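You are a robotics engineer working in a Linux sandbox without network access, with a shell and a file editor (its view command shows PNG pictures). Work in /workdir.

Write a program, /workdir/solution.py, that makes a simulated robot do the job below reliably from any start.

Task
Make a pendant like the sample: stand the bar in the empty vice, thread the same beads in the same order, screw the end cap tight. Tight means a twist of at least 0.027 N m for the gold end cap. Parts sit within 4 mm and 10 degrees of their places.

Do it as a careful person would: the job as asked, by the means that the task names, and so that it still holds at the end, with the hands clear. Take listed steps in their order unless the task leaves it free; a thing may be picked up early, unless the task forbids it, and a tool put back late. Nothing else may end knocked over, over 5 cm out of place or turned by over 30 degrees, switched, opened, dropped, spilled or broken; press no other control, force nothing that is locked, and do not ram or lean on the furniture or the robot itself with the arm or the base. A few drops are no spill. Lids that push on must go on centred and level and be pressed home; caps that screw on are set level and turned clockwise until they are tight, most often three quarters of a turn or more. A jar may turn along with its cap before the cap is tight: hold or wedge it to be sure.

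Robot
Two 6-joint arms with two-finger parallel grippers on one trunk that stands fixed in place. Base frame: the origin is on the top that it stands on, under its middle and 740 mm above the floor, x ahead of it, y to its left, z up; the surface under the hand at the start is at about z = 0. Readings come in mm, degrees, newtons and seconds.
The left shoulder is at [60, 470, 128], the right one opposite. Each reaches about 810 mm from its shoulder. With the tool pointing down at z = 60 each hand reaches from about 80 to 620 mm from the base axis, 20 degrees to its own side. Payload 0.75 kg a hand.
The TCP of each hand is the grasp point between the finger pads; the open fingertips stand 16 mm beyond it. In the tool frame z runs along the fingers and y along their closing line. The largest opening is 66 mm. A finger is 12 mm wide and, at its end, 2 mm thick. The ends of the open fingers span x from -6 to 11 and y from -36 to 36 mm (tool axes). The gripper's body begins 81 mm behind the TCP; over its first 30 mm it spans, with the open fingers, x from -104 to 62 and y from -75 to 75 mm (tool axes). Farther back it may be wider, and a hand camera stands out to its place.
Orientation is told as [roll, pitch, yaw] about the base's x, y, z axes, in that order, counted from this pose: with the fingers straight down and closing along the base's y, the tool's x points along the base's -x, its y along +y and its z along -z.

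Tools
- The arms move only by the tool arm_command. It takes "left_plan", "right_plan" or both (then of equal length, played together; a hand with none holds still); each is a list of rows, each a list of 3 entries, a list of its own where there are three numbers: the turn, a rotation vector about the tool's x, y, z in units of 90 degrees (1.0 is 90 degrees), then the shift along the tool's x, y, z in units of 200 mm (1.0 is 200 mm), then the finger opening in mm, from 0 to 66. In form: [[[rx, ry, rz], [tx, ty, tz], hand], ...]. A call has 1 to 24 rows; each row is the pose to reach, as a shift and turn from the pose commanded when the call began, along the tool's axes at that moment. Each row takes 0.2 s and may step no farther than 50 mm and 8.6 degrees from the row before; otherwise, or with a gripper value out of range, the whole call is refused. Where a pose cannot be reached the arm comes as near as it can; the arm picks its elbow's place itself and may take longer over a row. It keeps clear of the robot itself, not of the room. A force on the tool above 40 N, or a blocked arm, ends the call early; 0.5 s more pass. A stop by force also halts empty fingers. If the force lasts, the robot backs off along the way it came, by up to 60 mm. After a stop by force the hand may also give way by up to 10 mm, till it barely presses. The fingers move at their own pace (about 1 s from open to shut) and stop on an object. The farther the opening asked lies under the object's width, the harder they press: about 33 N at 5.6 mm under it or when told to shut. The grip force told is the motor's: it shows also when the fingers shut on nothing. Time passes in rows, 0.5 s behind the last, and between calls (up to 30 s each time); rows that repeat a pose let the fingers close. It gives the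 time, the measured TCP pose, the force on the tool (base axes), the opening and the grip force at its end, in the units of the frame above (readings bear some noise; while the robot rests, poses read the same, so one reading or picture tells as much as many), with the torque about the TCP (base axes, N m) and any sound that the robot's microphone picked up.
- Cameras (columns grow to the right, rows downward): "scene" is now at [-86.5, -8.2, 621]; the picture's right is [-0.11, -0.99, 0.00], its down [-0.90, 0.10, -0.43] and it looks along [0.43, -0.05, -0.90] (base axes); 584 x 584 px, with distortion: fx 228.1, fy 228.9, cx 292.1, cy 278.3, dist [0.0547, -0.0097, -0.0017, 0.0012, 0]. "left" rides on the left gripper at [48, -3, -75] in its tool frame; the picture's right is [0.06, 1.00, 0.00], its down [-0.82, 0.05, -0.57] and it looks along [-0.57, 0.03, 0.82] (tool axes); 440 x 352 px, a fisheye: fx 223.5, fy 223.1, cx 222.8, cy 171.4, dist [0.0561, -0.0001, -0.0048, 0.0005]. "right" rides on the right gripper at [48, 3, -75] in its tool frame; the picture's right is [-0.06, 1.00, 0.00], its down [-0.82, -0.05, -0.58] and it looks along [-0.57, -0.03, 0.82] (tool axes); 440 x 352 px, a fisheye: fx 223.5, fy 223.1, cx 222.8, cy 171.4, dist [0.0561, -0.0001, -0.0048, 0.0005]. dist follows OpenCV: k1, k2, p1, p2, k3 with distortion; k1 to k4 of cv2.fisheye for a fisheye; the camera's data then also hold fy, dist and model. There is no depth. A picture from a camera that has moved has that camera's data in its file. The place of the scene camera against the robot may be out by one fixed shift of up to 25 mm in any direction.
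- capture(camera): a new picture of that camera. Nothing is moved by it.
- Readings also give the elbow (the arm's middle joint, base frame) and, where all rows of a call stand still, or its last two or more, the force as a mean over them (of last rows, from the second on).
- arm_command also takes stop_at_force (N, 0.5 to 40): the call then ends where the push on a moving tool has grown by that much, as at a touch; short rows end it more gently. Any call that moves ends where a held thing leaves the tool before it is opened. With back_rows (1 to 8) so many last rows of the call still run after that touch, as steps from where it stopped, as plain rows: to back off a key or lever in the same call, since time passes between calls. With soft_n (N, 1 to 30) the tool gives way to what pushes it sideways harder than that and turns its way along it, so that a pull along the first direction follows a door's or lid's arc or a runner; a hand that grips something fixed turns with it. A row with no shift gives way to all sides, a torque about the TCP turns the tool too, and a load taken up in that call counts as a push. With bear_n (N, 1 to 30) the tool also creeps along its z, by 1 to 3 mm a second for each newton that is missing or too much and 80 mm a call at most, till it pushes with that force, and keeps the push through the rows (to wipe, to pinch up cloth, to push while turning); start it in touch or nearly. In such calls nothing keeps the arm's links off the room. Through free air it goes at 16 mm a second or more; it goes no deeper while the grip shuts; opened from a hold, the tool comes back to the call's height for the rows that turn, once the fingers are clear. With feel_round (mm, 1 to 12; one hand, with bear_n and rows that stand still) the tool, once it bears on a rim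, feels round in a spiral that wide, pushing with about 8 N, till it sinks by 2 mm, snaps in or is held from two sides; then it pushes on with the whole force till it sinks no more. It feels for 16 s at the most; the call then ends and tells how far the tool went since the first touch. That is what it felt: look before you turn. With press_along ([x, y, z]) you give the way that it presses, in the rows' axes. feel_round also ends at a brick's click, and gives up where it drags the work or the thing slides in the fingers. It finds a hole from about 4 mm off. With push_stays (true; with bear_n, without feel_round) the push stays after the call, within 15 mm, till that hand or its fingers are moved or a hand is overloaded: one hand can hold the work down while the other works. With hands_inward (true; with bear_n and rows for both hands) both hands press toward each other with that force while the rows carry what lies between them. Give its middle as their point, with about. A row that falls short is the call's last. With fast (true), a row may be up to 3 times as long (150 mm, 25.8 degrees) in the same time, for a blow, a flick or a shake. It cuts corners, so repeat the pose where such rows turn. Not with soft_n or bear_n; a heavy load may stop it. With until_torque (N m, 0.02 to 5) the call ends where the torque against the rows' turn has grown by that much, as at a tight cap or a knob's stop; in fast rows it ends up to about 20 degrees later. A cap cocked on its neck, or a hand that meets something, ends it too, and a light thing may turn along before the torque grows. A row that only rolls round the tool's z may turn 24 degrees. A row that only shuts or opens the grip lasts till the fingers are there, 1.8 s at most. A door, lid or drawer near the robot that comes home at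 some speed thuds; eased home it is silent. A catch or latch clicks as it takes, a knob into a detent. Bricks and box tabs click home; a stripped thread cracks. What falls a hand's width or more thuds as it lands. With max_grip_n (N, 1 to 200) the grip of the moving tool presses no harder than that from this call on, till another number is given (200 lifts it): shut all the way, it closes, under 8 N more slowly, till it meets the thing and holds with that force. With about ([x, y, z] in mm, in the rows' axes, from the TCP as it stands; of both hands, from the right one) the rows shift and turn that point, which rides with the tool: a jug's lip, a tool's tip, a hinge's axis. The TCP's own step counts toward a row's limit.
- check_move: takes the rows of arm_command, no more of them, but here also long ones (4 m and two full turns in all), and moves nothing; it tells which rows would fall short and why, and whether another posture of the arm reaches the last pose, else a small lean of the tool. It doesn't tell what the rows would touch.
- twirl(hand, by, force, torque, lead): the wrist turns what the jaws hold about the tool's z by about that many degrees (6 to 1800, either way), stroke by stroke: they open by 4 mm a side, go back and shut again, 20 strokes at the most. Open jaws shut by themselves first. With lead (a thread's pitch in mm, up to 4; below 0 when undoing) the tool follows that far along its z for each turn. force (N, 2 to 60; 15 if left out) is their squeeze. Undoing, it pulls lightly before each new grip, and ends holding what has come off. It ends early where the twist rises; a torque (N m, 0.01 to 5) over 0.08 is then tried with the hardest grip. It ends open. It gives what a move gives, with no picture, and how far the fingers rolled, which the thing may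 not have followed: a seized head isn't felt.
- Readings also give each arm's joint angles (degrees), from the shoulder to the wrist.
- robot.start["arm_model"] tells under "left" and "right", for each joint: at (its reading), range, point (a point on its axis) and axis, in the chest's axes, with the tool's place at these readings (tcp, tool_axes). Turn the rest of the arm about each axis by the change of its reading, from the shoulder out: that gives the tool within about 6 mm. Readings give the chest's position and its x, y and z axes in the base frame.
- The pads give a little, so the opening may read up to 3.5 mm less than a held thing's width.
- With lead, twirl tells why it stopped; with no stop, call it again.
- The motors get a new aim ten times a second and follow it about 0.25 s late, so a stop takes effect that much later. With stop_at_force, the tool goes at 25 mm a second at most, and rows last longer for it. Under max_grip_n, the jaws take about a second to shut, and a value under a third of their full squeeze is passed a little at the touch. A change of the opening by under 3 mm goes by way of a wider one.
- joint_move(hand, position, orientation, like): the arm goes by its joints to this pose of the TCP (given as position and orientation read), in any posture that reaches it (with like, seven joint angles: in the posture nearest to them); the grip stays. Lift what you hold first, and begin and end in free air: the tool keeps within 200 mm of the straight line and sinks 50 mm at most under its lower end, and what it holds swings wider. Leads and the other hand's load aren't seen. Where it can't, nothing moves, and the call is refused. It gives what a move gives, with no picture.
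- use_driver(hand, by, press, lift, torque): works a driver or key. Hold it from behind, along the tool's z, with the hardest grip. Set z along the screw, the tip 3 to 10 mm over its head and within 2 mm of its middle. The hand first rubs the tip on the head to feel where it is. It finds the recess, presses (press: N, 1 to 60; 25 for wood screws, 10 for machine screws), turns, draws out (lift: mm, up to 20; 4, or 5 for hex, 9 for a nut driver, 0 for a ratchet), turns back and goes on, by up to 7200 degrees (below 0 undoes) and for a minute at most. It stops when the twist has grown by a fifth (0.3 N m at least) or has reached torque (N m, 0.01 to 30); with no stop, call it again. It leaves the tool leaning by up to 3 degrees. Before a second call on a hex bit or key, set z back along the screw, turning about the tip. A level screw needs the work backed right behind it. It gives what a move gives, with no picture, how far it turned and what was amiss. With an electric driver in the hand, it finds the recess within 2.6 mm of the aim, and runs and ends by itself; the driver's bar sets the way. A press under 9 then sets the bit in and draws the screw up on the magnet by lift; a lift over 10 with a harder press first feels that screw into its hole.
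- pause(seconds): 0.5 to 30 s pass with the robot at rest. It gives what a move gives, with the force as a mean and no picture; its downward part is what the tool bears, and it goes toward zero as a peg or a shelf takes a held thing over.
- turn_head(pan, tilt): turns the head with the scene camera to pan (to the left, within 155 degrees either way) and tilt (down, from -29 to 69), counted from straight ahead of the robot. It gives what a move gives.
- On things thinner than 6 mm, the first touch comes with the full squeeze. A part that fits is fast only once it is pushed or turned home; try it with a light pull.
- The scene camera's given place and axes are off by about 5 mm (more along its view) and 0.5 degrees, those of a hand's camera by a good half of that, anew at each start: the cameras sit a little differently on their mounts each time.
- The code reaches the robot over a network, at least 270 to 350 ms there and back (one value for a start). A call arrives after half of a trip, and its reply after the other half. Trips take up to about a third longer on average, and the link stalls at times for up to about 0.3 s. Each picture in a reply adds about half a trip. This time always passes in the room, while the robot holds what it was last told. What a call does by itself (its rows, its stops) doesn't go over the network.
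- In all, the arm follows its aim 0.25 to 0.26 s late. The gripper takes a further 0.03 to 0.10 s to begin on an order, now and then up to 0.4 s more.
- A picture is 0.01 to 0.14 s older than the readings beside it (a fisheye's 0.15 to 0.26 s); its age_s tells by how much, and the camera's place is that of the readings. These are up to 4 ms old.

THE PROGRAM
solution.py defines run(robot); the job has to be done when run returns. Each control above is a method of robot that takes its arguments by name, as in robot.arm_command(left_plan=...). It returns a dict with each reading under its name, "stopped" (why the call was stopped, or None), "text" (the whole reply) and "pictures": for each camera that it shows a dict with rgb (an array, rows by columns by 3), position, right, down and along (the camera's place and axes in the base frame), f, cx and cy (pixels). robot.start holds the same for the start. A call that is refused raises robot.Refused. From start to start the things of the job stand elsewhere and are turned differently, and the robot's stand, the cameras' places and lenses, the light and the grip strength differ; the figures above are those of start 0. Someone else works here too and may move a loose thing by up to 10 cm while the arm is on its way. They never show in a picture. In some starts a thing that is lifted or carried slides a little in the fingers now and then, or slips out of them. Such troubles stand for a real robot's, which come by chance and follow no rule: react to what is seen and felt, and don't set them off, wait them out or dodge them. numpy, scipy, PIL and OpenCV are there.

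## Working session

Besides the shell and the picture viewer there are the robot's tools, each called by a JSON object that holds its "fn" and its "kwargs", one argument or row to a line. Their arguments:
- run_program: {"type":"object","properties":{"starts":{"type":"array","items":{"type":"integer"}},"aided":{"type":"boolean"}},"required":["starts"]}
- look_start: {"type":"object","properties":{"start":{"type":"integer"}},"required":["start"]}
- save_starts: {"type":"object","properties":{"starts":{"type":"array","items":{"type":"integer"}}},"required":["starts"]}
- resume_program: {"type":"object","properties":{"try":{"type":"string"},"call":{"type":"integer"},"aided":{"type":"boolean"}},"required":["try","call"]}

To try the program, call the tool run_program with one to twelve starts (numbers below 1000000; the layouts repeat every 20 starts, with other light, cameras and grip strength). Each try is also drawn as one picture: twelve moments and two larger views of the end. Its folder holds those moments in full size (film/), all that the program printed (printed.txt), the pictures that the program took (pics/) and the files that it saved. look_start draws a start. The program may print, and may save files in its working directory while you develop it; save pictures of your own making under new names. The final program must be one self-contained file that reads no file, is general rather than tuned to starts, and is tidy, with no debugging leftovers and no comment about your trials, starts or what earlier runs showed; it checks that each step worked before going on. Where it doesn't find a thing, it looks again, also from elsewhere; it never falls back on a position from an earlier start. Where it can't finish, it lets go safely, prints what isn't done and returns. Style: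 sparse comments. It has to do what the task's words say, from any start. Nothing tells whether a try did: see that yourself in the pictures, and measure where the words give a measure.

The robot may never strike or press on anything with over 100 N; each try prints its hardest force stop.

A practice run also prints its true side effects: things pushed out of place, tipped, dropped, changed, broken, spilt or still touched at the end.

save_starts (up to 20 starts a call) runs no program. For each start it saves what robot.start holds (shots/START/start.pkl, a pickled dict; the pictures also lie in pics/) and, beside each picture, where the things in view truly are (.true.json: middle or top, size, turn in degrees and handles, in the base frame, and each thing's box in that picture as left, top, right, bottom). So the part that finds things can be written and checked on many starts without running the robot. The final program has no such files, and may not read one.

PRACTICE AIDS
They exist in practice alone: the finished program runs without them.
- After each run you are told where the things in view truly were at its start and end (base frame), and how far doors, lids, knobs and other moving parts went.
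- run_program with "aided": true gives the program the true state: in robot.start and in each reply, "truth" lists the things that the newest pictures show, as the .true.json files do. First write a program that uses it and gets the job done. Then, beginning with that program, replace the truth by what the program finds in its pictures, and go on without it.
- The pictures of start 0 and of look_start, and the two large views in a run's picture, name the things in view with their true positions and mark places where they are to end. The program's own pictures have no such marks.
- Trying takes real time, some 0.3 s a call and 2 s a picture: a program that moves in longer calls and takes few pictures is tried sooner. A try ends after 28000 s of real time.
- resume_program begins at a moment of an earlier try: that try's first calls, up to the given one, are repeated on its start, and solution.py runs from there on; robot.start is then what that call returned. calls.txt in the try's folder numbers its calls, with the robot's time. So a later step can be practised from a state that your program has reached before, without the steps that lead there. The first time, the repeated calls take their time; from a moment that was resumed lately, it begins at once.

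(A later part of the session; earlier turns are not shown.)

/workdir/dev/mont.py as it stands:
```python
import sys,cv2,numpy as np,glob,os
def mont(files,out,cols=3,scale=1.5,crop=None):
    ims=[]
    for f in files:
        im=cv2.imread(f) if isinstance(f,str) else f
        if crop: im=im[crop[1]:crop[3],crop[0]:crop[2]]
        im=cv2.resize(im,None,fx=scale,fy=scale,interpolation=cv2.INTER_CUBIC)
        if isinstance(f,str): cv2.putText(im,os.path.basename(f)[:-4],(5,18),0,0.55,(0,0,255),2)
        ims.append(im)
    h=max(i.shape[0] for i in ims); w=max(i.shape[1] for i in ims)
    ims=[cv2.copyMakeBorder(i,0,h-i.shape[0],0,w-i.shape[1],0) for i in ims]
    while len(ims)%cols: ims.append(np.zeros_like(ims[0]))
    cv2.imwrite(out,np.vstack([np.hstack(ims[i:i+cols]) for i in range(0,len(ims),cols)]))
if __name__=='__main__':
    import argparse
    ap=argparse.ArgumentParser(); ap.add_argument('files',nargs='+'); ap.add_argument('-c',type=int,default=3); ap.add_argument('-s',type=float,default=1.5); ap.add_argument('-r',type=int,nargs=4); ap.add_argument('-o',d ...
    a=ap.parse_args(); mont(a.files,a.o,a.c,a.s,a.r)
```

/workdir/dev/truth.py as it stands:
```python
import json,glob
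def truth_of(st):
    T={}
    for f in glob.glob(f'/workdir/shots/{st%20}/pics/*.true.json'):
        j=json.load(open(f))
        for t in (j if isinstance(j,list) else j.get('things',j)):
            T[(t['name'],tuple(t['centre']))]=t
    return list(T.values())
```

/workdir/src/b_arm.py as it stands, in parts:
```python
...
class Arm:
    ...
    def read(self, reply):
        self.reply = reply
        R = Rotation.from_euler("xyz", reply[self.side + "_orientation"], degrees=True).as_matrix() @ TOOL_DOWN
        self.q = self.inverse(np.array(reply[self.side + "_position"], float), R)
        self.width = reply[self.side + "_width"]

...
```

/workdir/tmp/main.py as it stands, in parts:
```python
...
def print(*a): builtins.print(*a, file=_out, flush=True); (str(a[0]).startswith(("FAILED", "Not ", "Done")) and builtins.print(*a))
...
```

```bash
cd /workdir; sed -n 1,400p src/g_job.py
```

```text
# ---------------------------------------------------------------- the job

PART_OPENING, BAR_OPENING = 28.0, 20.0
# How far above its foot the pads pinch the bar.
PIN, PINCH = 32.0, np.array([3.0, 0.0, 9.0])
# The tab goes in by one corner first: how far along the slot, at what tilt, and the places tried across it.
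HOOK, HOOK_TILT = 4.5, 16.0
ACROSS = (0, 0.6, -0.6, 0, 1.2, -1.2, 0.3, -0.3, 1.8, -1.8, 0.9, -0.9, 2.4, -2.4, 0, 1.5, -1.5, 3, -3, 0.6, -0.6)
# Where the rod's tip is in the tool frame for the pictures that find it.
ROD_SIGHTS = np.array([[30.0, 22, -10], [26, 0, -2], [30, -22, -10]])
# The twist that counts as tight, and what is asked for on top of it for the noise of its reading (N m).
TIGHT, TWIST_MARGIN = 0.027, 0.014
CAP_GRIP = 19.0


def stack_top(stack):
    """Height of the threaded beads' top over the bar's foot."""
    return COLLAR + sum(shape_of(kind)[1] for kind in stack)


class Knack:
    """A belief about the offset from what is seen at which a hole really meets the rod."""

    OFFSETS = grid(4.0, 0.2)[:, :2].reshape(41, 41, 2)

    def __init__(self):
        self.belief = np.exp(-norm(self.OFFSETS) ** 2 / 0.8)

    def loosen(self):
        self.belief = ndimage.gaussian_filter(self.belief / self.belief.sum(), (2.5, 1.5)) + 2e-5

    def best(self):
        return self.OFFSETS.reshape(-1, 2)[ndimage.gaussian_filter(self.belief, 2.5).argmax()]

    def learn(self, offset, went_in):
        chance = 0.02 + 0.7 * np.exp(-(norm(self.OFFSETS - offset) / 1.1) ** 3)
        self.belief *= chance if went_in else 1 - chance


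class Load:
    """What a hand holds: a point of it and its axes, in the tool frame."""

    def __init__(self, arm, kind, point, axes, tool):
        p, R = tool
        self.arm, self.kind, self.point, self.axes = arm, kind, R.T @ (point - p), R.T @ axes
        self.point[1] = 0

    def pose(self, point, axes, local=np.zeros(3)):
        """The tool's pose that brings the point `local` of the load to `point`, its axes to `axes`."""
        return pose_with(self.point + self.axes @ local, point, axes @ self.axes.T)

    def where(self, local=np.zeros(3)):
        return self.arm.point(self.point + self.axes @ local)

    def held(self):
        width = 2 * (ROD_RADIUS if self.kind == "bar" else shape_of(self.kind)[0])
        return max(0.7, width - 4.5) < self.arm.width < width + 2

    def check(self):
        if not self.held():
            raise Mishap(f"the {self.kind} part is not in the fingers")


class Bar(Load):
    """The bar in the hand, on its way into a vice. Its point is its foot; the tab faces the camera.

    Places are those of the tab's leading corner: along the slot, across it towards the camera, and the depth.
    """

    def __init__(self, arm, site, tool):
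        axes = rot_z(site.holder[3])
        axes = axes if axes[:, 1] @ tool[1][:, 0] > 0 else axes @ rot_z(180)
        super().__init__(arm, "bar", site.holder[:3] - UP * SEAT, axes, tool)
        self.site, self.turn, self.lead = site, 0, 1

    @property
    def slot(self):
        return rot_z(self.site.vice[3] + self.turn)

    @property
    def corner(self):
        return self.point + self.axes[:, 0] * self.lead * TAB

    def target(self, along, across, depth):
        return self.site.vice[:3] + self.slot @ [self.lead * along, across, -depth]

    def reached(self):
        return (self.arm.point(self.corner) - self.site.vice[:3]) @ self.slot * [self.lead, 1, -1]

    def hooked(self, along, across, depth, tilt=HOOK_TILT):
        return pose_with(self.corner, self.target(along, across, depth), self.slot @ rot_y(self.lead * tilt) @ self.axes.T)

    def choose_way(self, points):
        """Choose the side from which to face the slot, and the leading corner. Returns the cost."""
        options = []
        for self.turn in (0, 180):
            for self.lead in (1, -1):
                poses = self.hooked(HOOK, -8, -14), self.hooked(TAB, 0, SEAT, -3)
                options.append((awkwardness(self.arm, poses, BAR_OPENING, points), self.turn, self.lead))
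        cost, self.turn, self.lead = min(options)
        return cost

    def see(self, views):
        """Follow the bar's shift, swivel and twist between the pads. How far it sticks out is left to the touch."""
        def improve(shifts, swivels, twists):
            feet = self.point + shifts
            axes = (Rotation.from_euler("y", swivels[:, None], degrees=True).as_matrix() @ self.axes
                    @ Rotation.from_euler("z", twists[:, None], degrees=True).as_matrix())
            ups = axes[..., 2]
            pinch = feet[:, 0] + ups[:, 0] * (PINCH[2] - feet[:, 2]) / ups[:, 2] - PINCH[0]
            fit = -0.02 * ((pinch / 3.5) ** 4 + feet[:, 1] ** 2 + (swivels / 12) ** 2 + (twists / 10) ** 2)
            for view in views:
                p, R = view.tool
                fit += tab_score(view, p + feet @ R.T, R @ axes) / len(views)
                if not twists.any():
                    fit += end_score(view, p + feet @ R.T, ups @ R.T) / len(views)
            self.point, self.axes = feet[fit.argmax()], axes[fit.argmax()]
            return fit.max()

        level = np.array([np.cross(self.axes[:, 2], [0, 1, 0]), [0, 1, 0]])
        for reach, step in ((12, 0.45), (1.5, 0.15)):
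            moves = grid((reach, 0.8), step, np.linspace(-1, 1, 17) * (5 + 2 * reach))
            fit = improve(moves[:, :2] @ level, np.degrees(moves[:, 0] / PIN), moves[:, 2])
            moves = grid((0, 2 * reach), 0.5)
            improve(0 * moves, moves[:, 1], moves[:, 2])
        return fit

    def settle(self):
        """The corner rests on the vice: shift the bar along the line of sight till that is so."""
        sight = unit((self.point - self.arm.cam_pos) * [1, 0, 1])
        self.point = self.point + sight * self.reached()[2] / (self.arm.pose[1][2] @ sight)

    def slide(self, view):
        """How far the rod's end shows the bar to have slid up between the pads."""
        p, R = view.tool
        moves = grid((4, 0.8), (2, 0.4), np.arange(-4, 14, 0.5))
        fit = end_score(view, p + (self.point + moves @ self.axes[:, [1, 0, 2]].T) @ R.T, R @ self.axes[:, 2])
        return moves[(fit + 0.4 * np.exp(-moves[:, 2] ** 2 / 8)).argmax(), 2]

    def peck(self, across, deepest):
        """Set the corner down lightly. Returns its depth."""
        arm, target = self.arm, self.target(HOOK, across, 0)
        arm.move(*self.hooked(HOOK, across, -8), step=3)
        arm.steer(target, self.corner, 0.3)
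        arm.swing(self.corner, target[2] + 3.5)
        arm.steer(target, self.corner, 0.3)
        arm.touch(self.corner, target[2], target[2] - deepest)
        return self.reached()[2]

    def lift(self):
        depth = self.reached()[2]
        if depth > 5:
            self.arm.move(*raised(self.arm.pose, depth - 2), step=2)
        for height in (8, 11, 14):
            if self.reached()[2] > -5:
                self.arm.swing(self.corner, self.site.vice[2] + height)

    def push_home(self):
        """Slide the hooked corner to the slot's end, right the bar and push it down. True if it is seated."""
        def glide(start, end, steps):
            self.arm.follow([self.hooked(*place) for place in np.linspace(start, end, steps + 1)[1:]])

        along, across, depth = *self.reached()[:2], 5.0
        glide((along, across, depth, HOOK_TILT), (TAB + 1, across, depth, HOOK_TILT), 5)
        over = np.clip(self.reached()[0] - TAB, 0, 1.5) + 1
        place = np.array([TAB + over, across, depth, -1])
        glide((TAB + over - 0.5, across, depth, HOOK_TILT), place, 10)
        while place[2] < SEAT + 1 and place[2] - self.reached()[2] < 5.5:
            glide(place, place + [0, 0, 2.8, 0], 2)
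            place[2] += 2.8
        return self.reached()[2] - max(0, self.slide(self.arm.look())) > SEAT - 4


class Job:
    def __init__(self, robot):
        self.robot = robot
        self.arms = [Arm(robot, side) for side in ("left", "right")]
        self.site = Site(self.arms)
        self.busy = None
        self.stack = []
        self.stations = {}
        self.knacks = {arm: Knack() for arm in self.arms}
        self.lost_at = []
        self.load = None

    # getting about

    def go(self, arm, pose, opening=None, beside=(), hanging=0.0, hold=2):
        """Take the hand to a pose, the other hand out of the way."""
        if self.busy not in (None, arm):
            self.park(self.busy)
        self.busy = arm
        wide = max(arm.width, opening or 0)
        arm.follow(route(arm, pose, wide, obstacles(self.site, *beside), hanging), opening, hold=hold)

    def park(self, arm):
        self.go(arm, mirrored(arm, *PARK), hold=0)
        arm.regain_aim()
        self.busy = None

    def release(self, opening):
        self.load = None
        self.busy.grip(opening)

    def nearer_arm(self, point):
        return min(self.arms, key=lambda arm: norm(arm.shoulder - point[:3]))

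    def look_at(self, arm, point, local, opening=None, yaws=YAWS, lean=0.0, beside=(), hanging=0.0):
        """A picture with `point` at the tool's point `local`, or from higher up where there is no room."""
        points = obstacles(self.site, *beside)
        options = []
        for yaw in yaws:
            for height in (0, 20, 45, 80, 120):
                pose = arm.within_reach(*raised(pose_with(local, point, tool_axes(yaw, lean)), height))
                cost = awkwardness(arm, [pose], opening or arm.width, points, 12.0)
                options.append((cost + height / 2, pose))
        self.go(arm, cheapest(options, "look there"), opening, beside, hanging)
        return arm.look()

    # the sample

    def read_sample(self):
        site, arm = self.site, self.nearer_arm(self.site.sample)
        foot = site.sample + UP * (COLLAR - SEAT)
        views, yaws = [], YAWS
        for _ in range(4):
            views.append(self.look_at(arm, foot + UP * 80, np.array([-42.0, 0, 8]), OPEN, yaws, lean=25))
            yaws = [yaw for yaw in yaws if abs(wrap(yaw - yaw_of(arm.pose[1]))) > 40]
            orders = [read_order(stack_colours(seen, foot))[1] for seen in (views, views[-1:], views[:-1] or views)]
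            if len(views) > 1 and orders[0] == orders[1] == orders[2]:
                break
        return orders[0]

    # the vice

    def see_vice(self, arm, hanging=0.0, yaws=YAWS):
        """Bring the vice's place up to date from above it."""
        site = self.site
        for _ in range(3):
            height = BAR + 20 if site.bar_in_vice else 70 + hanging
            view = self.look_at(arm, site.vice[:3], np.array([30.0, 0, height]), yaws=yaws, hanging=hanging)
            if self.refit_vice([view], (5, 2.5, 1.2)):
                return view
            self.seek_vice()
        raise Trouble("the vice is not to be found")

    def refit_vice(self, views, reaches):
        tilt = 2.0 if norm(self.site.vice[4:]) > 3 else 0.05
        vice, share = fit_edges(views, vice_edges, self.site.vice, np.array([5, 5, 0.3, 5, tilt, tilt]), reaches)
        if share > 0.5:
            self.site.vice = vice
        return share > 0.5

    def seek_vice(self):
        site = self.site
        views = self.look_about(self.busy, site.vice[:3])
        site.vice = place_vice(views, site.board, find_vice(*mosaic(views), site.sample))[0]

    def look_about(self, arm, point):
        """Pictures from high above of all within a hand's length of the point."""
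        views = []
        for turn in (0, 120, 240, 60):
            target = at_height(point + 45 * flat_dir(turn), BOARD_Z)
            yaws = heading(point - arm.shoulder) + np.array([0, 45, -45, 90, -90]) + 30 * (turn - 120) / 120
            views.append(self.look_at(arm, target, np.array([30.0, 0, 190]), yaws=yaws))
        return views

    def level_vice(self):
        """Draw a vice that is propped on the board's edge off it, so that it stands flat."""
        site = self.site
        for _ in range(4):
            arm = self.nearer_arm(site.vice)
            self.see_vice(arm)
            if norm(site.vice[4:]) < 3:
                return
            foot = site.vice[:3] - vice_axes(site.vice) @ UP * VICE_TOP
            shift = site.board.outward(foot) * (VICE_RADIUS + 6 - site.board.beyond(foot))
            held = site.vice[:3] - vice_axes(site.vice) @ UP * 9
            end = at_height(foot + shift, VICE_TOP - 9)
            points = obstacles(site, "vice")
            options = []
            for turn in (0, 90, 180, 270):
                opening = VICE_BLOCK[1 if turn % 180 == 0 else 0] + 18
                grasp = pose_with(TIPS + [3.5, 0, 0], held, vice_axes(site.vice) @ tool_axes(turn))
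                flat = pose_with(TIPS + [3.5, 0, 0], end, tool_axes(site.vice[3] + turn))
                options.append((awkwardness(arm, [grasp, flat], opening, points), (grasp, flat, opening)))
            grasp, flat, opening = cheapest(options, "take hold of the vice")
            self.go(arm, (grasp[0] - 25 * grasp[1][:, 2], grasp[1]), opening)
            arm.move(*grasp, step=6)
            arm.grip(0)
            arm.move(*raised(grasp, 4), step=2)
            arm.move(flat[0] + UP * (grasp[0][2] + 3 - flat[0][2]), grasp[1], step=3)
            arm.move(*flat, step=2)
            arm.grip(opening)
            site.vice = np.r_[at_height(arm.point(TIPS + [3.5, 0, 0]), VICE_TOP), site.vice[3], 0, 0]
            arm.move(*raised(arm.pose, 25), step=8)
        raise Trouble("the vice does not stand flat")

    # the bar

    def plan_bar(self):
        """The arm and the tool's axes with which to take the bar, so that it can also be set in the vice."""
        site, options = self.site, []
        points = obstacles(site, "bar", "holder", "vice")
        for arm in self.arms:
            for lean in (0, 10, 20, 28, 35):
                for turn in (90, 270):
                    R = tool_axes(site.holder[3] + turn, lean)
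                    poses = [self.bar_grasp(site.holder, R, height) for height in (0, 20)]
                    cost = awkwardness(arm, poses, BAR_OPENING, points)
                    if cost < np.inf:
                        cost += Bar(arm, site, poses[0]).choose_way(points)
                    options.append((cost + abs(lean - 10), (arm, R)))
        return cheapest(options, "bring the bar to the vice")

    @staticmethod
    def bar_grasp(slot, R, height=0.0):
        return pose_with(PINCH, slot[:3] + UP * (PIN - SEAT + height), R)

    def take_bar(self):
        site = self.site
        arm, R = self.plan_bar()
        for _ in range(3):
            self.go(arm, self.bar_grasp(site.holder, R, 80), BAR_OPENING)
            self.refit_holder(arm.look())
            arm.move(*self.bar_grasp(site.holder, R, 25), step=8, hold=2)
            self.refit_holder(arm.look())
            grasp = self.bar_grasp(site.holder, R)
            arm.move(*grasp, step=5)
            arm.steer(at_height(grasp[0] + R @ TIPS, arm.point(TIPS)[2]), TIPS, 1.0)
            arm.grip(0)
            bar = Bar(arm, site, arm.pose)
            if bar.held():
                self.load = bar
                arm.move(*raised(arm.pose, 24), step=3, hold=2)
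                return bar
            arm.grip(BAR_OPENING)
            arm.move(*raised(grasp, 80), step=8)
        raise Trouble("the bar is not in its holder")

    def refit_holder(self, view):
        holder, share = fit_edges([view], holder_edges, self.site.holder, np.array([5, 5, 0.3, 3]), (4, 2, 1.2), blueness)
        if share > 0.5:
            self.site.holder = holder

    def sight_slot(self, bar):
        """Bring the vice and the held bar up to date from just before the slot. False if the vice is gone."""
        views = []
        for across in (-25, -13):
            self.go(bar.arm, bar.hooked(HOOK, across, -14), beside=["vice"])
            views.append(bar.arm.look())
        bar.check()
        bar.see(views)
        return self.refit_vice(views, (4, 2, 1.2))

    def set_bar(self, bar):
        """Feel for the slot with a corner of the tab, and let go once the bar is down in it."""
        site, arm, tries = self.site, bar.arm, list(ACROSS)
        found = felt = False
        for _ in range(len(ACROSS)):
            if not found:
                self.see_vice(arm, hanging=25)
                bar.check()
                cheapest([(bar.choose_way(obstacles(site, "bar", "vice")), None)], "set the bar in the vice")
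                self.go(arm, bar.hooked(HOOK, -25, -20), hanging=25, hold=0)
            found = self.sight_slot(bar)
            if not found:
                felt = False
                continue
            depth = bar.peck(tries.pop(0), 3.0) if felt else bar.peck(-7.5, 8.0)
            if not felt or depth < 1.8:
                bar.settle()
                felt = True
            elif bar.push_home():
                self.release(BAR_OPENING)
                site.bar_in_vice = True
                arm.move(*raised(arm.pose, 80), step=8)
                return
            else:
                felt = False
            bar.lift()
        raise Trouble("the bar does not go into the vice")

    def plan_stations(self):
        """For each arm that can work at the rod, what that costs and the tool's axes for it."""
        points = obstacles(self.site, "bar", "vice")
        tip = self.rod_foot() + UP * BAR
        places = list(ROD_SIGHTS) + [TIPS + 14 * UP, TIPS - 62 * UP]
        best = {arm: min((awkwardness(arm, [pose_with(local, tip, tool_axes(yaw)) for local in places],
                                      PART_OPENING, points, 20.0), yaw) for yaw in YAWS) for arm in self.arms}
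        least = cheapest([(cost, cost) for cost, _ in best.values()], "work at the vice")
        self.stations = {arm: (cost - least, tool_axes(yaw)) for arm, (cost, yaw) in best.items() if cost < least + 50}

    def rod_foot(self):
        return self.site.vice[:3] - UP * SEAT

    def rod_views(self, arm):
        """Pictures from close beside the rod's tip."""
```

```bash
cd /workdir; sed -n 401,740p src/g_job.py
```

```text
        tip, R = self.rod_foot() + UP * BAR, self.stations[arm][1]
        above = pose_with(np.array([30.0, 0, TIP_Z + 14]), tip, R)
        self.go(arm, above, beside=["bar"], hold=0)
        views = []
        for local in ROD_SIGHTS:
            arm.move(*pose_with(local, tip, R), step=9, hold=2)
            views.append(arm.look())
        arm.move(*above, step=9, hold=0)
        self.refit_vice(views, (3, 1.5, 1.2))
        return views

    def top_bead(self, views, stack):
        """The last bead of a stack as the pictures place it, and how well it fits there."""
        kind = stack[-1]
        height = stack_top(stack) - shape_of(kind)[1] / 2
        middle, fit = climb(lambda middles: np.mean([part_score(view, kind, middles) for view in views], 0),
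                            self.rod_foot() + UP * height, 7 * height / BAR, 0.5)
        return Part(kind, middle), fit

    def find_tip(self, views):
        """The rod's tip, and how well the rod's outline fits there."""
        foot, free = self.rod_foot(), BAR - stack_top(self.stack)
        expected, spread = foot + UP * BAR, 4.0
        if self.stack:
            along = self.top_bead(views, self.stack)[0].middle - foot
            expected, spread = foot + along * BAR / along[2], BAR / along[2]

        def score(tips):
            return (np.mean([rod_score(view, foot, tips, free - 3) for view in views], axis=0)
                    - 0.1 * norm((tips - expected) / [spread, spread, 1.5]) ** 2)

        return climb(score, expected, 1.7 * spread + 0.4, 0.4, np.arange(-1.5, 1.6, 0.5))

    # small parts

    def part_grasp(self, part, R):
        """The tool's pose for gripping a part, the fingertips just clear of what it rests on."""
        radius, height = shape_of(part.kind)
        floor = part.middle[2] - (height / 2 if part.axis[2] > 0.5 else radius)
        p, R = pose_with(np.array([0.5 if part.kind == "gold" else 2.5, 0, TIP_Z - height / 2 + 2]), part.middle, R)
        return p + UP * max(0.0, floor + 2 - (p + TIP_CORNERS @ R.T)[:, 2].min()), R

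    def points_about(self, part):
        points = obstacles(self.site, part)
        if part.middle[2] < BOARD_Z:
            rim = self.site.board.place(rectangle(BOARD_SIZE, 0.0, (120, 50))[0] * [1, 1, 0])
            points = np.r_[points, rim]
        return points

    def plan_grasp(self, part):
        """The arm and the tool's axes for taking a part: if it can be, upright with an arm that reaches the rod."""
        points, options = self.points_about(part), []
        for arm in self.arms:
            for lean in (0, 12, 24):
                for yaw in YAWS:
                    R = tool_axes(yaw, lean)
                    cost = awkwardness(arm, [self.part_grasp(part, R)], PART_OPENING, points)
                    cost += self.stations[arm][0] if arm in self.stations and not lean else 70 + lean
                    options.append((cost, (arm, R)))
        return cheapest(options, f"take the {part.kind} part")

    def examine(self, arm, part, R):
        """Look at a part from close by and bring its place up to date. False if it is not there."""
        site, height = self.site, shape_of(part.kind)[1]
        yaws = [yaw_of(R)]
        views = [self.look_at(arm, part.middle, np.array(local), PART_OPENING, yaws, beside=[part])
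                 for local in ([40.0, 0, 55], [3.0, 0, 40])]
        fits = []
        for level in (0.0, BOARD_Z):
            guess = at_height(part.middle, level + height / 2)
            if site.board.beyond(guess) * (1 if level else -1) < 8:
                fits.append(climb(lambda middles: np.mean([part_score(view, part.kind, middles) for view in views], 0),
                                  guess, 7, 0.5))
        part.middle = max(fits, key=lambda fit: fit[1])[0]
        self.scores = [part_score(view, part.kind, part.middle[None])[0] for view in views]
        return min(self.scores) > 0.5

    def pick(self, arm, part, R):
        grasp = self.part_grasp(part, R)
        self.go(arm, raised(grasp, 16), PART_OPENING, beside=[part], hold=0)
        arm.move(*grasp, step=4)
        arm.steer(at_height(grasp[0] + R @ TIPS, arm.point(TIPS)[2]), TIPS, 0.9)
        arm.grip(0)
        self.load = Load(arm, part.kind, part.middle, rot_z(yaw_of(R)), arm.pose)
        arm.move(*raised(arm.pose, 20), step=5)
        return self.load

    def ferry(self, load):
        """Set a part down where it can be taken upright for threading."""
        site, arm = self.site, load.arm
        points, options = obstacles(site), []
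        radius, height = shape_of(load.kind)
        for spot in grid(180, 20) + [260, 0, 0]:
            spot[2] = site.board.level(spot) + height / 2
            room = min(norm(points[:, :2] - spot[:2]).min(), abs(site.board.beyond(spot)) + 10, norm(spot[:2] - site.vice[:2]) - 30)
            if room > 20 and any(worker.can_reach(*pose_with(TIPS, spot, tool_axes(heading(spot - worker.shoulder))), 35)
                                 for worker in self.stations):
                for turn in (0, 45, -45):
                    axes = rot_z(heading(spot - arm.shoulder) + turn)
                    cost = awkwardness(arm, [load.pose(spot, axes)], PART_OPENING, points)
                    options.append((cost + max(0, 45 - room), (spot, axes)))
        spot, axes = cheapest(options, "hand a part over")
        self.go(arm, load.pose(spot + UP * 14, axes), hold=0)
        load.check()
        arm.move(*load.pose(spot - UP * 0.7, axes), step=3)
        self.release(PART_OPENING)
        site.parts.insert(0, Part(load.kind, at_height(load.where(), spot[2]), 100.0))
        arm.move(*raised(arm.pose, 20), step=5, hold=0)

    def seek_parts(self, kind):
        """Look for a part of this kind: about where one was last, then all over the table."""
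        site = self.site
        for place in self.lost_at[::-1][:2] + [None]:
            if place is None:
                views = self.look_all_over()
            else:
                views = self.look_about(self.nearer_arm(place), place)
            for view in views:
                view.spots = small_things(view)
            for part in site.gather_spots(views):
                if part.strength > 6 * len(views) ** 0.7 + 10:
                    site.parts = [old for old in site.parts if norm(old.middle - part.middle) > 9] + [part]
            if any(part.kind == kind for part in site.parts):
                return
        raise Trouble(f"no {kind} part is to be found")

    def look_all_over(self):
        views = []
        for arm in self.arms:
            for pose in SURVEY:
                self.go(arm, mirrored(arm, *pose), OPEN)
                views.append(arm.look())
        return views

    def fetch(self, kind):
        """Get a part of this kind, upright, into a hand that reaches the rod."""
        site = self.site
        for _ in range(10):
            if not any(part.kind == kind for part in site.parts):
                self.seek_parts(kind)
            part = next(part for part in site.parts if part.kind == kind)
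            arm, R = self.plan_grasp(part)
            load = self.pick(arm, part, R) if self.examine(arm, part, R) else None
            site.parts.remove(part)
            if load is None or not load.held():
                self.lost_at.append(part.middle)
            elif arm in self.stations and R[2, 2] < -0.999:
                return load
            else:
                self.ferry(load)
        raise Trouble(f"the {kind} part cannot be picked up")

    def see_load(self, load, views):
        """Bring the held part's place in the fingers up to date."""
        def score(points):
            return np.mean([part_score(view, load.kind, view.tool[0] + points @ view.tool[1].T,
                                       view.tool[1] @ load.axes[:, 2]) for view in views], axis=0)

        load.point, sureness = climb(lambda points: score(points) - 0.1 * points[:, 1] ** 2, load.point * [1, 0, 1], 4, 0.4)
        return sureness

    def enter(self, load):
        """Get the rod's tip into the hole of the held part, by light pecks, looking anew before each."""
        arm, R = load.arm, self.stations[load.arm][1]
        axes, level = R @ load.axes, rot_z(yaw_of(R))
        foot = -UP * shape_of(load.kind)[1] / 2
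        knack = self.knacks[arm]
        knack.loosen()
        self.see_vice(arm, yaws=[yaw_of(R)])
        for _ in range(16):
            views = self.rod_views(arm)
            load.check()
            self.see_load(load, views)
            tip = self.find_tip(views)[0]
            hole, target = load.point + load.axes @ foot, tip + level[:, :2] @ knack.best()
            arm.move(*load.pose(target + UP * 14, axes, foot), step=7, hold=0)
            arm.move(*load.pose(target + UP * 7, axes, foot), step=3)
            arm.steer(target, hole, 0.35)
            arm.swing(hole, tip[2] + 3)
            arm.steer(target, hole, 0.35)
            arm.swing(hole, tip[2] - 2)
            offset = (level.T @ (arm.point(hole) - tip))[:2]
            for depth in (4.5, 7):
                arm.swing(hole, tip[2] - depth)
            went_in = self.cap_has_caught(load) if load.kind == "gold" else tip[2] - arm.point(hole)[2] > 3.6
            knack.learn(offset, went_in)
            if went_in:
                return axes
            arm.swing(hole, tip[2] + 10)
        raise Mishap(f"the {load.kind} part does not go onto the rod")

    def thread(self, kind):
        load = self.fetch(kind)
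        arm, axes = load.arm, self.enter(load)
        seat = self.rod_foot() + UP * (stack_top(self.stack) + shape_of(kind)[1] / 2)
        arm.move(*load.pose(seat + UP * 2, axes), step=4)
        self.release(PART_OPENING)
        self.rise(arm)

    def rise(self, arm):
        """Straight up, till the fingertips are well over the rod."""
        arm.move(*raised(arm.pose, max(5.0, self.rod_foot()[2] + BAR + 22 - arm.point(TIPS)[2])), step=8)
        arm.regain_aim()

    def is_threaded(self, kind):
        arm = self.busy if self.busy in self.stations else next(iter(self.stations))
        views = self.rod_views(arm)
        bead, fit = self.top_bead(views, self.stack + [kind])
        self.debug = fit, top_colour(views, bead), bead.middle - self.site.vice[:3]
        return fit > 0.6 and top_colour(views, bead) == kind

    # the cap

    def cap_has_caught(self, load):
        """Lift the cap a little and sway it: if it has caught the thread, the beads go with it."""
        arm, pressed = load.arm, load.where()
        arm.swing(load.point, pressed[2] + 4.5)
        middle, (ahead, aside) = load.where(), rot_z(yaw_of(arm.pose[1])).T[:2]
        views, places = [], []
        for side in (-1, 1):
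            arm.steer(middle + side * 2.5 * aside, load.point)
            views.append(arm.look())
            places.append(load.where())
        arm.steer(middle, load.point)
        turns = np.radians(np.arange(-80, 81, 10))[:, None]
        girth = DRUM[0] * (np.cos(turns) * ahead + np.sin(turns) * aside)
        patch = np.concatenate([middle + girth - UP * below for below in np.arange(20, 45.0)])
        self.debug = share_followed(views, patch, places[1] - places[0]), places[1] - places[0], middle - pressed
        if share_followed(views, patch, places[1] - places[0]) < 0.33:
            return False
        arm.swing(load.point, pressed[2] + 1)
        return True

    def roll_range(self, arm):
        """The least and greatest reading of the last joint between which the hand can turn freely here."""
        points, ends = obstacles(self.site, "bar", "vice"), []
        for way in (-10, 10):
            q = arm.q.copy()
            while abs(q[5] + way) < ROLL_LIMIT - 10 and hand_gap(
                    arm.true_pose(q + np.eye(6)[5] * way), PART_OPENING, points) > 8:
                q[5] += way
            ends.append(q[5])
        return ends

    def grip_cap(self, arm, roll):
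        """Take a new hold of the cap, with the last joint at `roll`, and bring the pendant upright."""
        upright = self.rod_foot() + UP * (stack_top(self.stack) + CAP[1] / 2 + 1)
        local = np.array([1.5, 0, TIP_Z - CAP[1] / 2 + 2])
        self.release(PART_OPENING)
        arm.roll(roll - arm.q[5])
        arm.regain_aim()
        arm.move(*pose_with(local, upright, tool_axes(yaw_of(arm.pose[1]))), step=3)
        arm.swing(local, upright[2])
        view = arm.look()
        cap, fit = climb(lambda middles: part_score(view, "gold", middles), upright, 7, 0.5)
        self.debug = fit, cap - upright
        if fit < 0.4:
            raise Mishap("the cap is not on the rod")
        ahead = flat_dir(yaw_of(arm.pose[1]))
        arm.steer(upright + ahead * (ahead @ (cap - upright)), local)
        arm.grip(0, max_grip_n=CAP_GRIP)
        arm.steer(upright, local * [0, 0, 1])

    def screw(self, arm):
        """Turn the cap till its twist, read against that of the idle hand, shows it tight."""
        low, high = self.roll_range(arm)
        self.release(PART_OPENING)
        arm.roll(low + 5 - arm.q[5])
        arm.roll(3)
        idle = np.mean([arm.roll(1.5) for _ in range(30)])
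        turned = 0.0
        while turned < 2700:
            self.grip_cap(arm, low)
            while arm.q[5] < high - 20:
                twists = [arm.roll(20) - idle]
                while len(twists) < 17 and np.mean(twists) > TIGHT - 0.003:
                    twists.append(arm.roll(1.2) - idle)
                self.debug = turned + arm.q[5] - low, idle, twists
                if len(twists) == 17 and np.mean(twists[1:]) > TIGHT + TWIST_MARGIN:
                    return np.mean(twists[1:])
            turned += arm.q[5] - low
        raise Trouble("the cap does not come tight")

    def close(self):
        load = self.fetch("gold")
        self.enter(load)
        twist = self.screw(load.arm)
        self.release(PART_OPENING)
        self.rise(load.arm)
        return twist

    def recover(self):
        """After a mishap: put down what is still held, or note where it was lost, and get the hand clear."""
        arm, load = self.busy, self.load
        if load and load.held():
            self.rise(arm)
            self.ferry(load)
        else:
            self.lost_at.append(arm.point(TIPS))
            self.release(PART_OPENING)
            self.rise(arm)

    def run(self):
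        site = self.site
        for arm in self.arms:
            arm.regain_aim()
        site.look_round(SURVEY)
        self.busy = self.arms[1]
        site.survey()
        order = self.read_sample()
        print("The sample, from the vice up:", ", ".join(order))
        self.level_vice()
        self.set_bar(self.take_bar())
        self.plan_stations()
        if self.find_tip(self.rod_views(self.busy if self.busy in self.stations else next(iter(self.stations))))[1] < 0.4:
            raise Trouble("the bar does not stand in the vice")
        for kind in order:
            for _ in range(4):
                try:
                    self.thread(kind)
                except Mishap as mishap:
                    print("Not yet:", mishap)
                    self.recover()
                if self.is_threaded(kind):
                    break
            else:
                raise Trouble(f"the {kind} bead is not on the rod")
            self.stack.append(kind)
        twist = self.close()
        self.park(self.busy)
        print(f"Done: the cap took a twist of {twist:.3f} N m.")
```

```bash
cd /workdir; cat dev/exp.py tmp/main_hooks.py tmp/bar_only.py dev/off.py dev/ed.py dev/show.py dev/mk.sh; ls shots | head -50 | tr '\n' ' '; ls runs | tr '\n' ' '
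```

```text
import pickle, sys, traceback, time
np.set_printoptions(precision=2, suppress=True, linewidth=200)
LOG = []; TRUTH = {}; STATE = {}
def conv(c):
    m = STATE.get("m", (1, 0)); z = (c[0] + 1j * c[1]) * m[0] + m[1]
    return np.array([z.real, z.imag, c[2]])
def true(name):
    return [f"{t['name'][:14]} {np.round(conv(t['centre']), 0).astype(int)} y{t['yaw']:.0f} t{t['tilt']}" for t in STATE.get("last", []) if t["name"].startswith(name)]
class Spy:
    def __init__(s, robot): s.robot = robot
    def __getattr__(s, n):
        f = getattr(s.robot, n)
        if not callable(f) or isinstance(f, type): return f
        def g(**k):
            r = f(**k); STATE["calls"] = STATE.get("calls", 0) + 1; STATE["t"] = r.get("t", STATE.get("t"))
            if n == "capture":
                STATE["last"] = r.get("truth", [])
                if "m" not in STATE:
                    for t in STATE["last"]: TRUTH[(t["name"], tuple(np.round(np.array(t["centre"]) / 30)))] = t
            extra = [l for l in r["text"].split("\n") if ("sound" in l or "heard" in l or "reach" in l or "short" in l)]
            if r.get("stopped") or extra: print("  !!", STATE["calls"], n, r.get("stopped"), extra, where())
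            return r
        return g
def where():
    return "/".join(f.name for f in traceback.extract_stack() if hasattr(Job, f.name) and f.name not in ("run", "go", "look_at", "__init__"))
_look = Arm.look
def look(self):
    v = _look(self); LOG.append((where() or "survey", self.side, v.rgb, v.q, v.width, STATE.get("last", []), STATE["calls"])); v.index = len(LOG) - 1
    return v
Arm.look = look
def after(cls, name):
    def deco(hook):
        f = getattr(cls, name)
        def g(self, *a, **k):
            r = f(self, *a, **k)
            try: hook(self, r, *a, **k)
            except Exception as e: print("hook error", name, repr(e))
            return r
        g.__name__ = name; setattr(cls, name, g)
    return deco
@after(Site, "survey")
def _(site, r):
    C = np.array([t["centre"] for t in TRUTH.values() if t["name"].endswith("bead")])
    if len(C):
        P = np.array([p.middle for p in site.parts if p.kind != "gold"][:7]); Q = C[[norm(C - p).argmin() for p in P]]
        a, b = Q[:, 0] + 1j * Q[:, 1], P[:, 0] + 1j * P[:, 1]
        STATE["m"] = np.linalg.lstsq(np.c_[a, np.ones(len(a))], b, rcond=None)[0]
    else: STATE["m"] = (1, 0)
    print("parts", [(p.kind, int(p.strength)) for p in site.parts], "vice", site.vice)
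def save(job):
    pickle.dump(dict(log=LOG, notes=STATE.get("notes"), cal=[(a.offsets, a.flex, a.cam_pos, a.cam_R, a.white) for a in job.arms], m=STATE.get("m"), start=job.robot.start,
                     board=(job.site.board.middle, job.site.board.yaw)), open("log.pkl", "wb"))
def note(what, **k): STATE.setdefault("notes", []).append(dict(what=what, pic=len(LOG), **k))
def run(robot):
    job = Job(Spy(robot))
    try: job.run()
    except Trouble: print("FAILED", [f.name for f in traceback.extract_tb(sys.exc_info()[2]) if f.name != "g"], repr(sys.exc_info()[1]))
    except Exception: print("FAILED crash", [(f.name, f.lineno) for f in traceback.extract_tb(sys.exc_info()[2]) if f.name != "g"][-3:], repr(sys.exc_info()[1]))
    finally: save(job)
import builtins
_out = open("out.txt", "w")
def print(*a): builtins.print(*a, file=_out, flush=True); (str(a[0]).startswith(("FAILED", "The ", "Not ", "Done")) and builtins.print(*a))
import builtins
_out = open("out.txt", "w")
def print(*a): builtins.print(*a, file=_out, flush=True); (str(a[0]).startswith(("FAILED", "Not ", "Done")) and builtins.print(*a))
def tr(name): return " ".join(t[t.index("["):] for t in true(name))
@after(Job, "__init__")
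def _(j, r, *a): STATE["job"] = j
@after(Job, "plan_bar")
def _(j, r): print("bar plan", r[0].side, round(wrap(yaw_of(r[1]) - j.site.holder[3])), "lean", round(np.degrees(np.arccos(-r[1][2, 2]))))
@after(Job, "see_vice")
def _(j, r, *a, **k):
    if "level" in where() or "set_bar" in where(): print("vice", len(LOG), j.site.vice, tr("bead vice"))
@after(Job, "examine")
def _(j, r, arm, part, R): print("examine", len(LOG), arm.side[0], part.kind, part.middle.round(1), np.array(j.scores), tr(part.kind)); note("examine", kind=part.kind, middle=part.middle.copy())
@after(Job, "find_tip")
def _(j, r, *a):
    STATE["tip"] = r; note("rod", tip=r[0], vice=j.site.vice.copy(), stack=list(j.stack))
    if not where(): print("  rod", len(LOG), r[0] - j.site.vice[:3], round(r[1], 2), tr("pendant"))
@after(Job, "see_load")
def _(j, r, load, views): STATE["load"] = load, r; note("load", kind=load.kind, point=load.point.copy(), axes=load.axes)
@after(Arm, "grip")
def _(arm, r, opening, **k):
    if not opening: print("  grip", where(), arm.width, arm.reply[arm.side + "_grasp_force"])
@after(Knack, "learn")
def _(k, r, offset, went):
    j = STATE["job"]; load, fit = STATE["load"]; tip, sure = STATE["tip"]
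    print("  peck", len(LOG), offset.round(1), "IN " if went else "out", round(tip[2] - load.where(-UP * shape_of(load.kind)[1] / 2)[2], 1), "rod", (tip - j.site.vice[:3]).round(1), round(sure, 1), "load", load.point.round(1), round(fit, 1))
@after(Job, "cap_has_caught")
def _(j, r, load): print("  caught", r, *j.debug, tr("gold"))
@after(Job, "is_threaded")
def _(j, r, kind): print("  threaded", r, round(j.debug[0], 2), j.debug[1], j.debug[2].round(1), tr(kind)); note("threaded", kind=kind, vice=j.site.vice.copy(), stack=list(j.stack))
@after(Job, "grip_cap")
def _(j, r, arm, roll): print("  stroke", STATE["calls"], round(roll), round(j.debug[0], 1), j.debug[1].round(1), tr("gold"), tr("bead vice"))
@after(Job, "screw")
def _(j, r, arm): arm.look(); print("  screwed", round(j.debug[0]), round(j.debug[1], 3), np.array(j.debug[2]), tr("gold"), tr("bead vice"))
@after(Job, "plan_stations")
def _(j, r): print("stations", {a.side: (round(c), round(yaw_of(R))) for a, (c, R) in j.stations.items()})
@after(Job, "seek_parts")
def _(j, r, kind): print("sought", kind, [(p.kind, int(p.strength), p.middle.round().tolist()) for p in j.site.parts])
@after(Bar, "see")
def _(bar, r, views):
    W = views[-1].tool[1] @ bar.axes; j = STATE["job"]
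    print("  seen", len(LOG), bar.point, "swivel", round(np.degrees(np.arctan2(-bar.axes[0, 2], -bar.axes[2, 2]))), "twist", round(np.degrees(np.arcsin(bar.axes[1, 1]))), round(r, 1), "yaw", round(heading(W[:, 0])), tr("pendant"), j.site.vice[:4].round(1))
    note("bar", point=bar.point.copy(), axes=bar.axes.copy())
@after(Bar, "slide")
def _(bar, r, view): print("  slide", r, tr("pendant"))
@after(Bar, "peck")
def _(bar, r, across, deep): print("  peck", STATE["calls"], across, bar.reached().round(1), " ".join(STATE["sw"][-7:])); STATE["sw"] = []
@after(Arm, "follow")
def _(arm, r, *a, **k):
    if any(f.name == "push_home" for f in traceback.extract_stack()): print("    push", STATE["job"].load.reached().round(1))
@after(Arm, "swing")
def _(arm, r, local, z):
    STATE.setdefault("sw", []).append(f'{z - STATE["job"].site.vice[2]:.1f}>{arm.point(local)[2] - STATE["job"].site.vice[2]:.1f}')
def bar_only(self):
    site = self.site
    for arm in self.arms: arm.regain_aim()
    site.look_round(SURVEY); self.busy = self.arms[1]; site.survey()
    self.level_vice()
    self.set_bar(self.take_bar())
    self.plan_stations()
    tip, fit = self.find_tip(self.rod_views(self.busy if self.busy in self.stations else next(iter(self.stations))))
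    print("Done", tip - site.vice[:3], fit, tr("pendant"))
Job.run = bar_only

import sys,pickle,glob,numpy as np,cv2
sys.path.insert(0,'/workdir/dev')
np.set_printoptions(precision=2,suppress=True,linewidth=200)
for f in sorted(glob.glob('/workdir/src/*.py')): exec(compile(open(f).read(),f,'exec'))
from mont import mont
class FakeRobot:
    def __init__(s,start): s.start=start
def arms_of(st):
    r=FakeRobot(pickle.load(open(f'/workdir/shots/{st}/start.pkl','rb'))); return {s:Arm(r,s) for s in ('left','right')},r
from truth import truth_of
def survey_of(st):
    d=glob.glob(f'/workdir/runs/'+('009' if st<10 else '010')+f'_start{st}')[0]
    start,log,last=pickle.load(open(d+'/log.pkl','rb'))
    r=FakeRobot(start); arms={s:Arm(r,s) for s in ('left','right')}
    views=[]; T={}
    for side,reply,pic,truth in log:
        arms[side].read(reply); views.append(arms[side].view_of(pic))
        for t in truth: T[(t['name'],tuple(t['centre']))]=t
    return arms,views,list(T.values())
def lab_of(run):
    D=pickle.load(open(f'/workdir/runs/{run}/log.pkl','rb'))
    r=FakeRobot(D['start']); arms={s:Arm(r,s) for s in ('left','right')}
    for a,c in zip(arms.values(),D['cal']): a.offsets,a.flex,a.cam_pos,a.cam_R,a.white=c
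    views=[]
    for tag,side,rgb,q,w,truth,qs in D['log']:
        v=View(D['start']['pictures'][side]); v.rgb=rgb; v.arm,v.q,v.width,v.tag,v.truth=arms[side],q,w,tag,truth
        views.append(arms[side].place_view(v))
    def conv(c):
        z=(c[0]+1j*c[1])*D['m'][0]+D['m'][1]; return np.array([z.real,z.imag,c[2]])
    return arms,views,conv
def overlay(v,uvs,centre,half=50,s=4,cols=((0,0,255),(0,255,0),(255,0,0),(0,255,255),(255,0,255)),text=None):
    c=np.round(centre).astype(int); pad=cv2.copyMakeBorder(np.ascontiguousarray(v.rgb[...,::-1]),300,300,300,300,0)
    c=np.clip(c,-200,600)
    im=cv2.resize(pad[c[1]+300-half:c[1]+300+half,c[0]+300-half:c[0]+300+half],None,fx=s,fy=s,interpolation=cv2.INTER_CUBIC)
    for uv,col in zip(uvs,cols*5):
        for p in np.reshape(uv,(-1,2)):
            if np.isfinite(p).all(): cv2.circle(im,tuple(np.round((p-c+half+.5)*s-.5).astype(int).tolist()),1,col,-1)
    if text: cv2.putText(im,text,(3,14),0,.45,(0,0,255),1,cv2.LINE_AA)
    return im
def true_job(st):
    T=pickle.load(open('/workdir/tmp/truths.pkl','rb'))[st]; r=FakeRobot(pickle.load(open(f'/workdir/shots/{st}/start.pkl','rb'))); j=Job(r); s=j.site
    get=lambda n:[t for t in T if t['name'].startswith(n)][0]
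    b=get('beading'); s.board=Board(at_height(b['centre'],BOARD_Z),b['yaw'])
    v=get('bead vice'); s.vice=np.r_[v['centre'][:2],s.board.level(np.array(v['centre']))+VICE_TOP,v['yaw'],0,0]
    if v['tilt']>3:
        c=np.array(v['centre'],float); s.vice[:3]=at_height(c+s.board.outward(c)*(VICE_RADIUS+6-s.board.beyond(c)),VICE_TOP)
    h=get('pendant bar'); s.holder=np.r_[h['centre'][:2],HOLDER_TOP,h['yaw']]
    s.sample=at_height(get('sample')['centre'],BOARD_Z+VICE_TOP)
    s.parts=[Part(t['name'].split()[0],np.array(t['centre'],float),100) for t in T if t['name'].endswith(('bead','cap'))]
    return j
def rep(path, old, new):
    s=open(path).read(); assert s.count(old)==1,(path,old,s.count(old)); open(path,'w').write(s.replace(old,new))
def between(path,a,b,new):
    s=open(path).read(); i=s.index(a); j=s.index(b,i) if b else len(s); open(path,'w').write(s[:i]+new+s[j:])
A,B,C,D,E,F,G=['/workdir/src/'+n+'.py' for n in 'a_core b_arm c_see d_survey e_vice f_plan g_job'.split()]
M='/workdir/tmp/main.py'
import sys,pickle,cv2,numpy as np,argparse
sys.path.insert(0,'/workdir/dev')
from mont import mont
ap=argparse.ArgumentParser(); ap.add_argument('run'); ap.add_argument('-t',nargs='*'); ap.add_argument('-a'); ap.add_argument('-c',type=int,default=4); ap.add_argument('-s',type=float,default=1); ap.add_argument('-r',type=int,nargs=4); ap.add_argument('-i',type=int,nargs=2)
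a=ap.parse_args()
log=pickle.load(open(f'/workdir/runs/{a.run}/log.pkl','rb'))['log']
ims=[]
for k,e in enumerate(log):
    if a.t and not any(t in e[0] for t in a.t): continue
    if a.a and e[1]!=a.a: continue
    if a.i and not a.i[0]<=k<a.i[1]: continue
    im=np.ascontiguousarray(e[2][...,::-1])
    if a.r: im=im[a.r[1]:a.r[3],a.r[0]:a.r[2]]
    im=cv2.resize(im,None,fx=a.s,fy=a.s,interpolation=cv2.INTER_CUBIC)
    cv2.putText(im,f'{k} {e[0]} {e[1][0]}',(4,16),0,.55,(0,0,255),2); ims.append(im)
mont(ims,'/workdir/tmp/m.png',a.c,1)
#!/bin/bash
cd /workdir; cat src/*.py dev/exp.py tmp/main.py > solution.py
0 1 10 11 12 13 14 15 16 17 18 19 2 3 4 5 6 7 8 9 002_start1 003_start0 004_start1 004_start6 005_start10 005_start12 005_start2 006_start0 006_start1 006_start12 006_start6 007_start1 007_start6 008_start1 009_start0 009_start1 009_start2 009_start3 009_start4 009_start5 009_start6 009_start7 009_start8 009_start9 010_start10 010_start11 010_start12 010_start13 010_start14 010_start15 010_start16 010_start17 010_start18 010_start19 011_start8 012_start1 012_start6 013_start1 014_start8 015_start8 016_start8 017_start10 017_start12 017_start15 017_start2 017_start3 018_start1 018_start6 019_start12 019_start5 019_start8 020_start12 020_start5 020_start8 021_start12 021_start5 021_start8 022_start12 022_start3 022_start5 022_start8 023_start12 024_start12 025_start12 026_start1 026_start12 026_start8 026_start9 027_start20 027_start21 027_start24 027_start26 027_start29 027_start30 027_start33 027_start36 028_start21 028_start22 028_start23 028_start25 028_start26 028_start27 028_start28 028_start29 028_start31 028_start32 028_start33 028_start34 029_start21 029_start23 029_start25 029_start26 029_start27 029_start29 029_start35 029_start37 030_start21 030_start23 030_start25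 030_start26 030_start27 030_start29 030_start35 030_start37 
```

```bash
cd /workdir; cat > tmp/t3.py <<'EOF'
exec(open('/workdir/dev/off.py').read())
T=pickle.load(open('/workdir/tmp/truths.pkl','rb'))
for st in (2,14,16,10):
    print(st)
    for t in T[st]: print('  ',t['name'],np.round(t['centre']),t['yaw'],t['tilt'], {k:v for k,v in t.items() if k not in ('name','centre','yaw','tilt','box','size')} if t['tilt']>5 else '')
EOF
python3 tmp/t3.py; cat runs/027_start33/out.txt | tail -22
```

```text
2
   bead vice [293.  11.  24.] 74.0 0 
   pendant bar [275.  86.  57.] -179.0 2 
   silver spacer bead [159.   5.  16.] 11.0 0 
   teal drum bead [188. -43.  18.] -61.0 0 
   purple drum bead [ 206. -217.    6.] 113.0 0 
   orange drum bead [367. 168.   6.] -39.0 0 
   blue drum bead [323. -81.   7.] -85.0 90 {'foot_top_z': [-3.0, 16.0]}
   silver spacer bead [303. 103.  16.] -148.0 0 
   gold end cap [111.  86.   6.] 97.0 0 
   beading board [236.  12.  13.] 91.0 0 
   sample pendant [196. 147.  64.] 91.0 0 
   green drum bead [ 189. -105.   18.] 91.0 0 
   pink drum bead [ 238. -148.   18.] 91.0 0 
14
   bead vice [ 303. -177.   12.] -61.0 0 
   pendant bar [219. -17.  57.] 180.0 2 
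   silver spacer bead [118. -27.  16.] 136.0 0 
   teal drum bead [  59. -123.    6.] -80.0 0 
   purple drum bead [ 232. -208.   18.] 101.0 0 
   orange drum bead [ 408. -145.    6.] -172.0 0 
   blue drum bead [300. -98.   6.] -97.0 0 
   silver spacer bead [ 278. -308.    4.] -163.0 0 
   gold end cap [ 267. -235.    6.] -115.0 90 {'foot_top_z': [-1.0, 13.0]}
   sample pendant [140.  45.  64.] 90.0 0 
   pink drum bead [ 179. -250.   18.] 90.0 0 
   beading board [179. -90.  13.] 90.0 0 
   green drum bead [ 131. -206.   18.] 90.0 0 
16
   bead vice [  97. -336.   18.] -109.0 12 {'foot_top_z': [-2.0, 38.0]}
   pendant bar [198. -43.  57.] -180.0 2 
   silver spacer bead [361. -97.   4.] -64.0 0 
   teal drum bead [ 324. -209.    6.] -154.0 0 
   purple drum bead [ 381. -244.    6.] 133.0 0 
   orange drum bead [ 303. -142.    6.] 144.0 0 
   blue drum bead [  13. -150.    6.] -106.0 0 
   silver spacer bead [286. 117.   4.] -63.0 0 
   gold end cap [223. 158.   6.] -9.0 0 
   pink drum bead [ 159. -276.   18.] 90.0 0 
   sample pendant [118.  19.  64.] 90.0 0 
   green drum bead [ 111. -232.   18.] 90.0 0 
   beading board [ 158. -116.   13.] 90.0 0 
10
   bead vice [376. 142.  12.] 43.0 0 
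   pendant bar [269. 133.  57.] 180.0 2 
   silver spacer bead [387.  79.   4.] 177.0 0 
   teal drum bead [ 162. -201.    6.] -72.0 0 
   purple drum bead [187.  43.  18.] -33.0 0 
   orange drum bead [84. -5.  6.] 170.0 0 
   blue drum bead [324. -63.   6.] -152.0 0 
   silver spacer bead [  48. -131.    4.] 162.0 0 
   gold end cap [ 197. -106.   18.] -103.0 0 
   beading board [229.  60.  13.] 90.0 0 
   sample pendant [190. 195.  64.] 90.0 0 
   pink drum bead [ 229. -100.   18.] 90.0 0 
   green drum bead [181. -56.  18.] 90.0 0 
  grip thread/fetch/pick 9.5 32.8
  peck 138 [0.7 1.4] IN  7.0 rod [ 3.9  0.3 73. ] 0.6 load [ 3.3  0.6 15. ] 0.7
  threaded True 1.76 silver [ 3.   0.2 62. ] [156 -72  34] y-115 t3 [157 -71  86] y-165 t3
examine 143 r gold [187.4 -42.1  18.5] [0.07 0.22] [ 305 -113   18] y155 t0
examine 145 r gold [ 304.5 -113.3   18.5] [2.59 2.42] [ 305 -113   18] y155 t0
  grip close/fetch/pick 10.5 33.3
  caught True 1.0 [-3.69  0.96  0.11] [-1.58 -1.12  1.59] [157 -70 103] y171 t3
  peck 151 [0.3 1.4] IN  -0.4 rod [ 3.5 -0.  73. ] 0.8 load [ 0.8  0.7 10.4] 0.5
  grip close/screw/grip_cap 10.8 16.8
  stroke 916 -151 1.6 [ 4.8 -1.2  0. ] [160 -74  99] y172 t2 [158 -75  12] y-70 t0
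  grip close/screw/grip_cap 10.8 16.6
  stroke 950 -151 1.7 [ 2.2 -1.6  0. ] [157 -73  99] y-105 t0 [158 -75  12] y-70 t0
  grip close/screw/grip_cap 10.8 16.6
  stroke 985 -151 1.6 [-0.5 -2.6  0. ] [154 -75  98] y-27 t2 [157 -73  12] y-70 t0
  grip close/screw/grip_cap 10.8 16.9
  stroke 1019 -151 1.6 [ 2.  -1.4  0. ] [157 -73  98] y50 t0 [157 -73  12] y-70 t0
  grip close/screw/grip_cap 10.8 16.6
  stroke 1051 -151 1.8 [ 2.  -1.4  0. ] [157 -73  98] y130 t0 [157 -73  12] y-70 t0
  grip close/screw/grip_cap 10.5 16.9
  stroke 1074 -151 1.7 [ 2.8 -0.8  0. ] [157 -73  97] y-151 t0 [157 -73  12] y-70 t0
  screwed 1515 0.123 [0.05 0.08 0.03 0.02 0.08 0.06 0.03 0.06 0.05 0.05 0.03 0.05 0.05 0.03 0.06 0.02 0.04] [155 -71  98] y116 t0 [154 -72  12] y-122 t0
Done: the cap took a twist of 0.047 N m.
```

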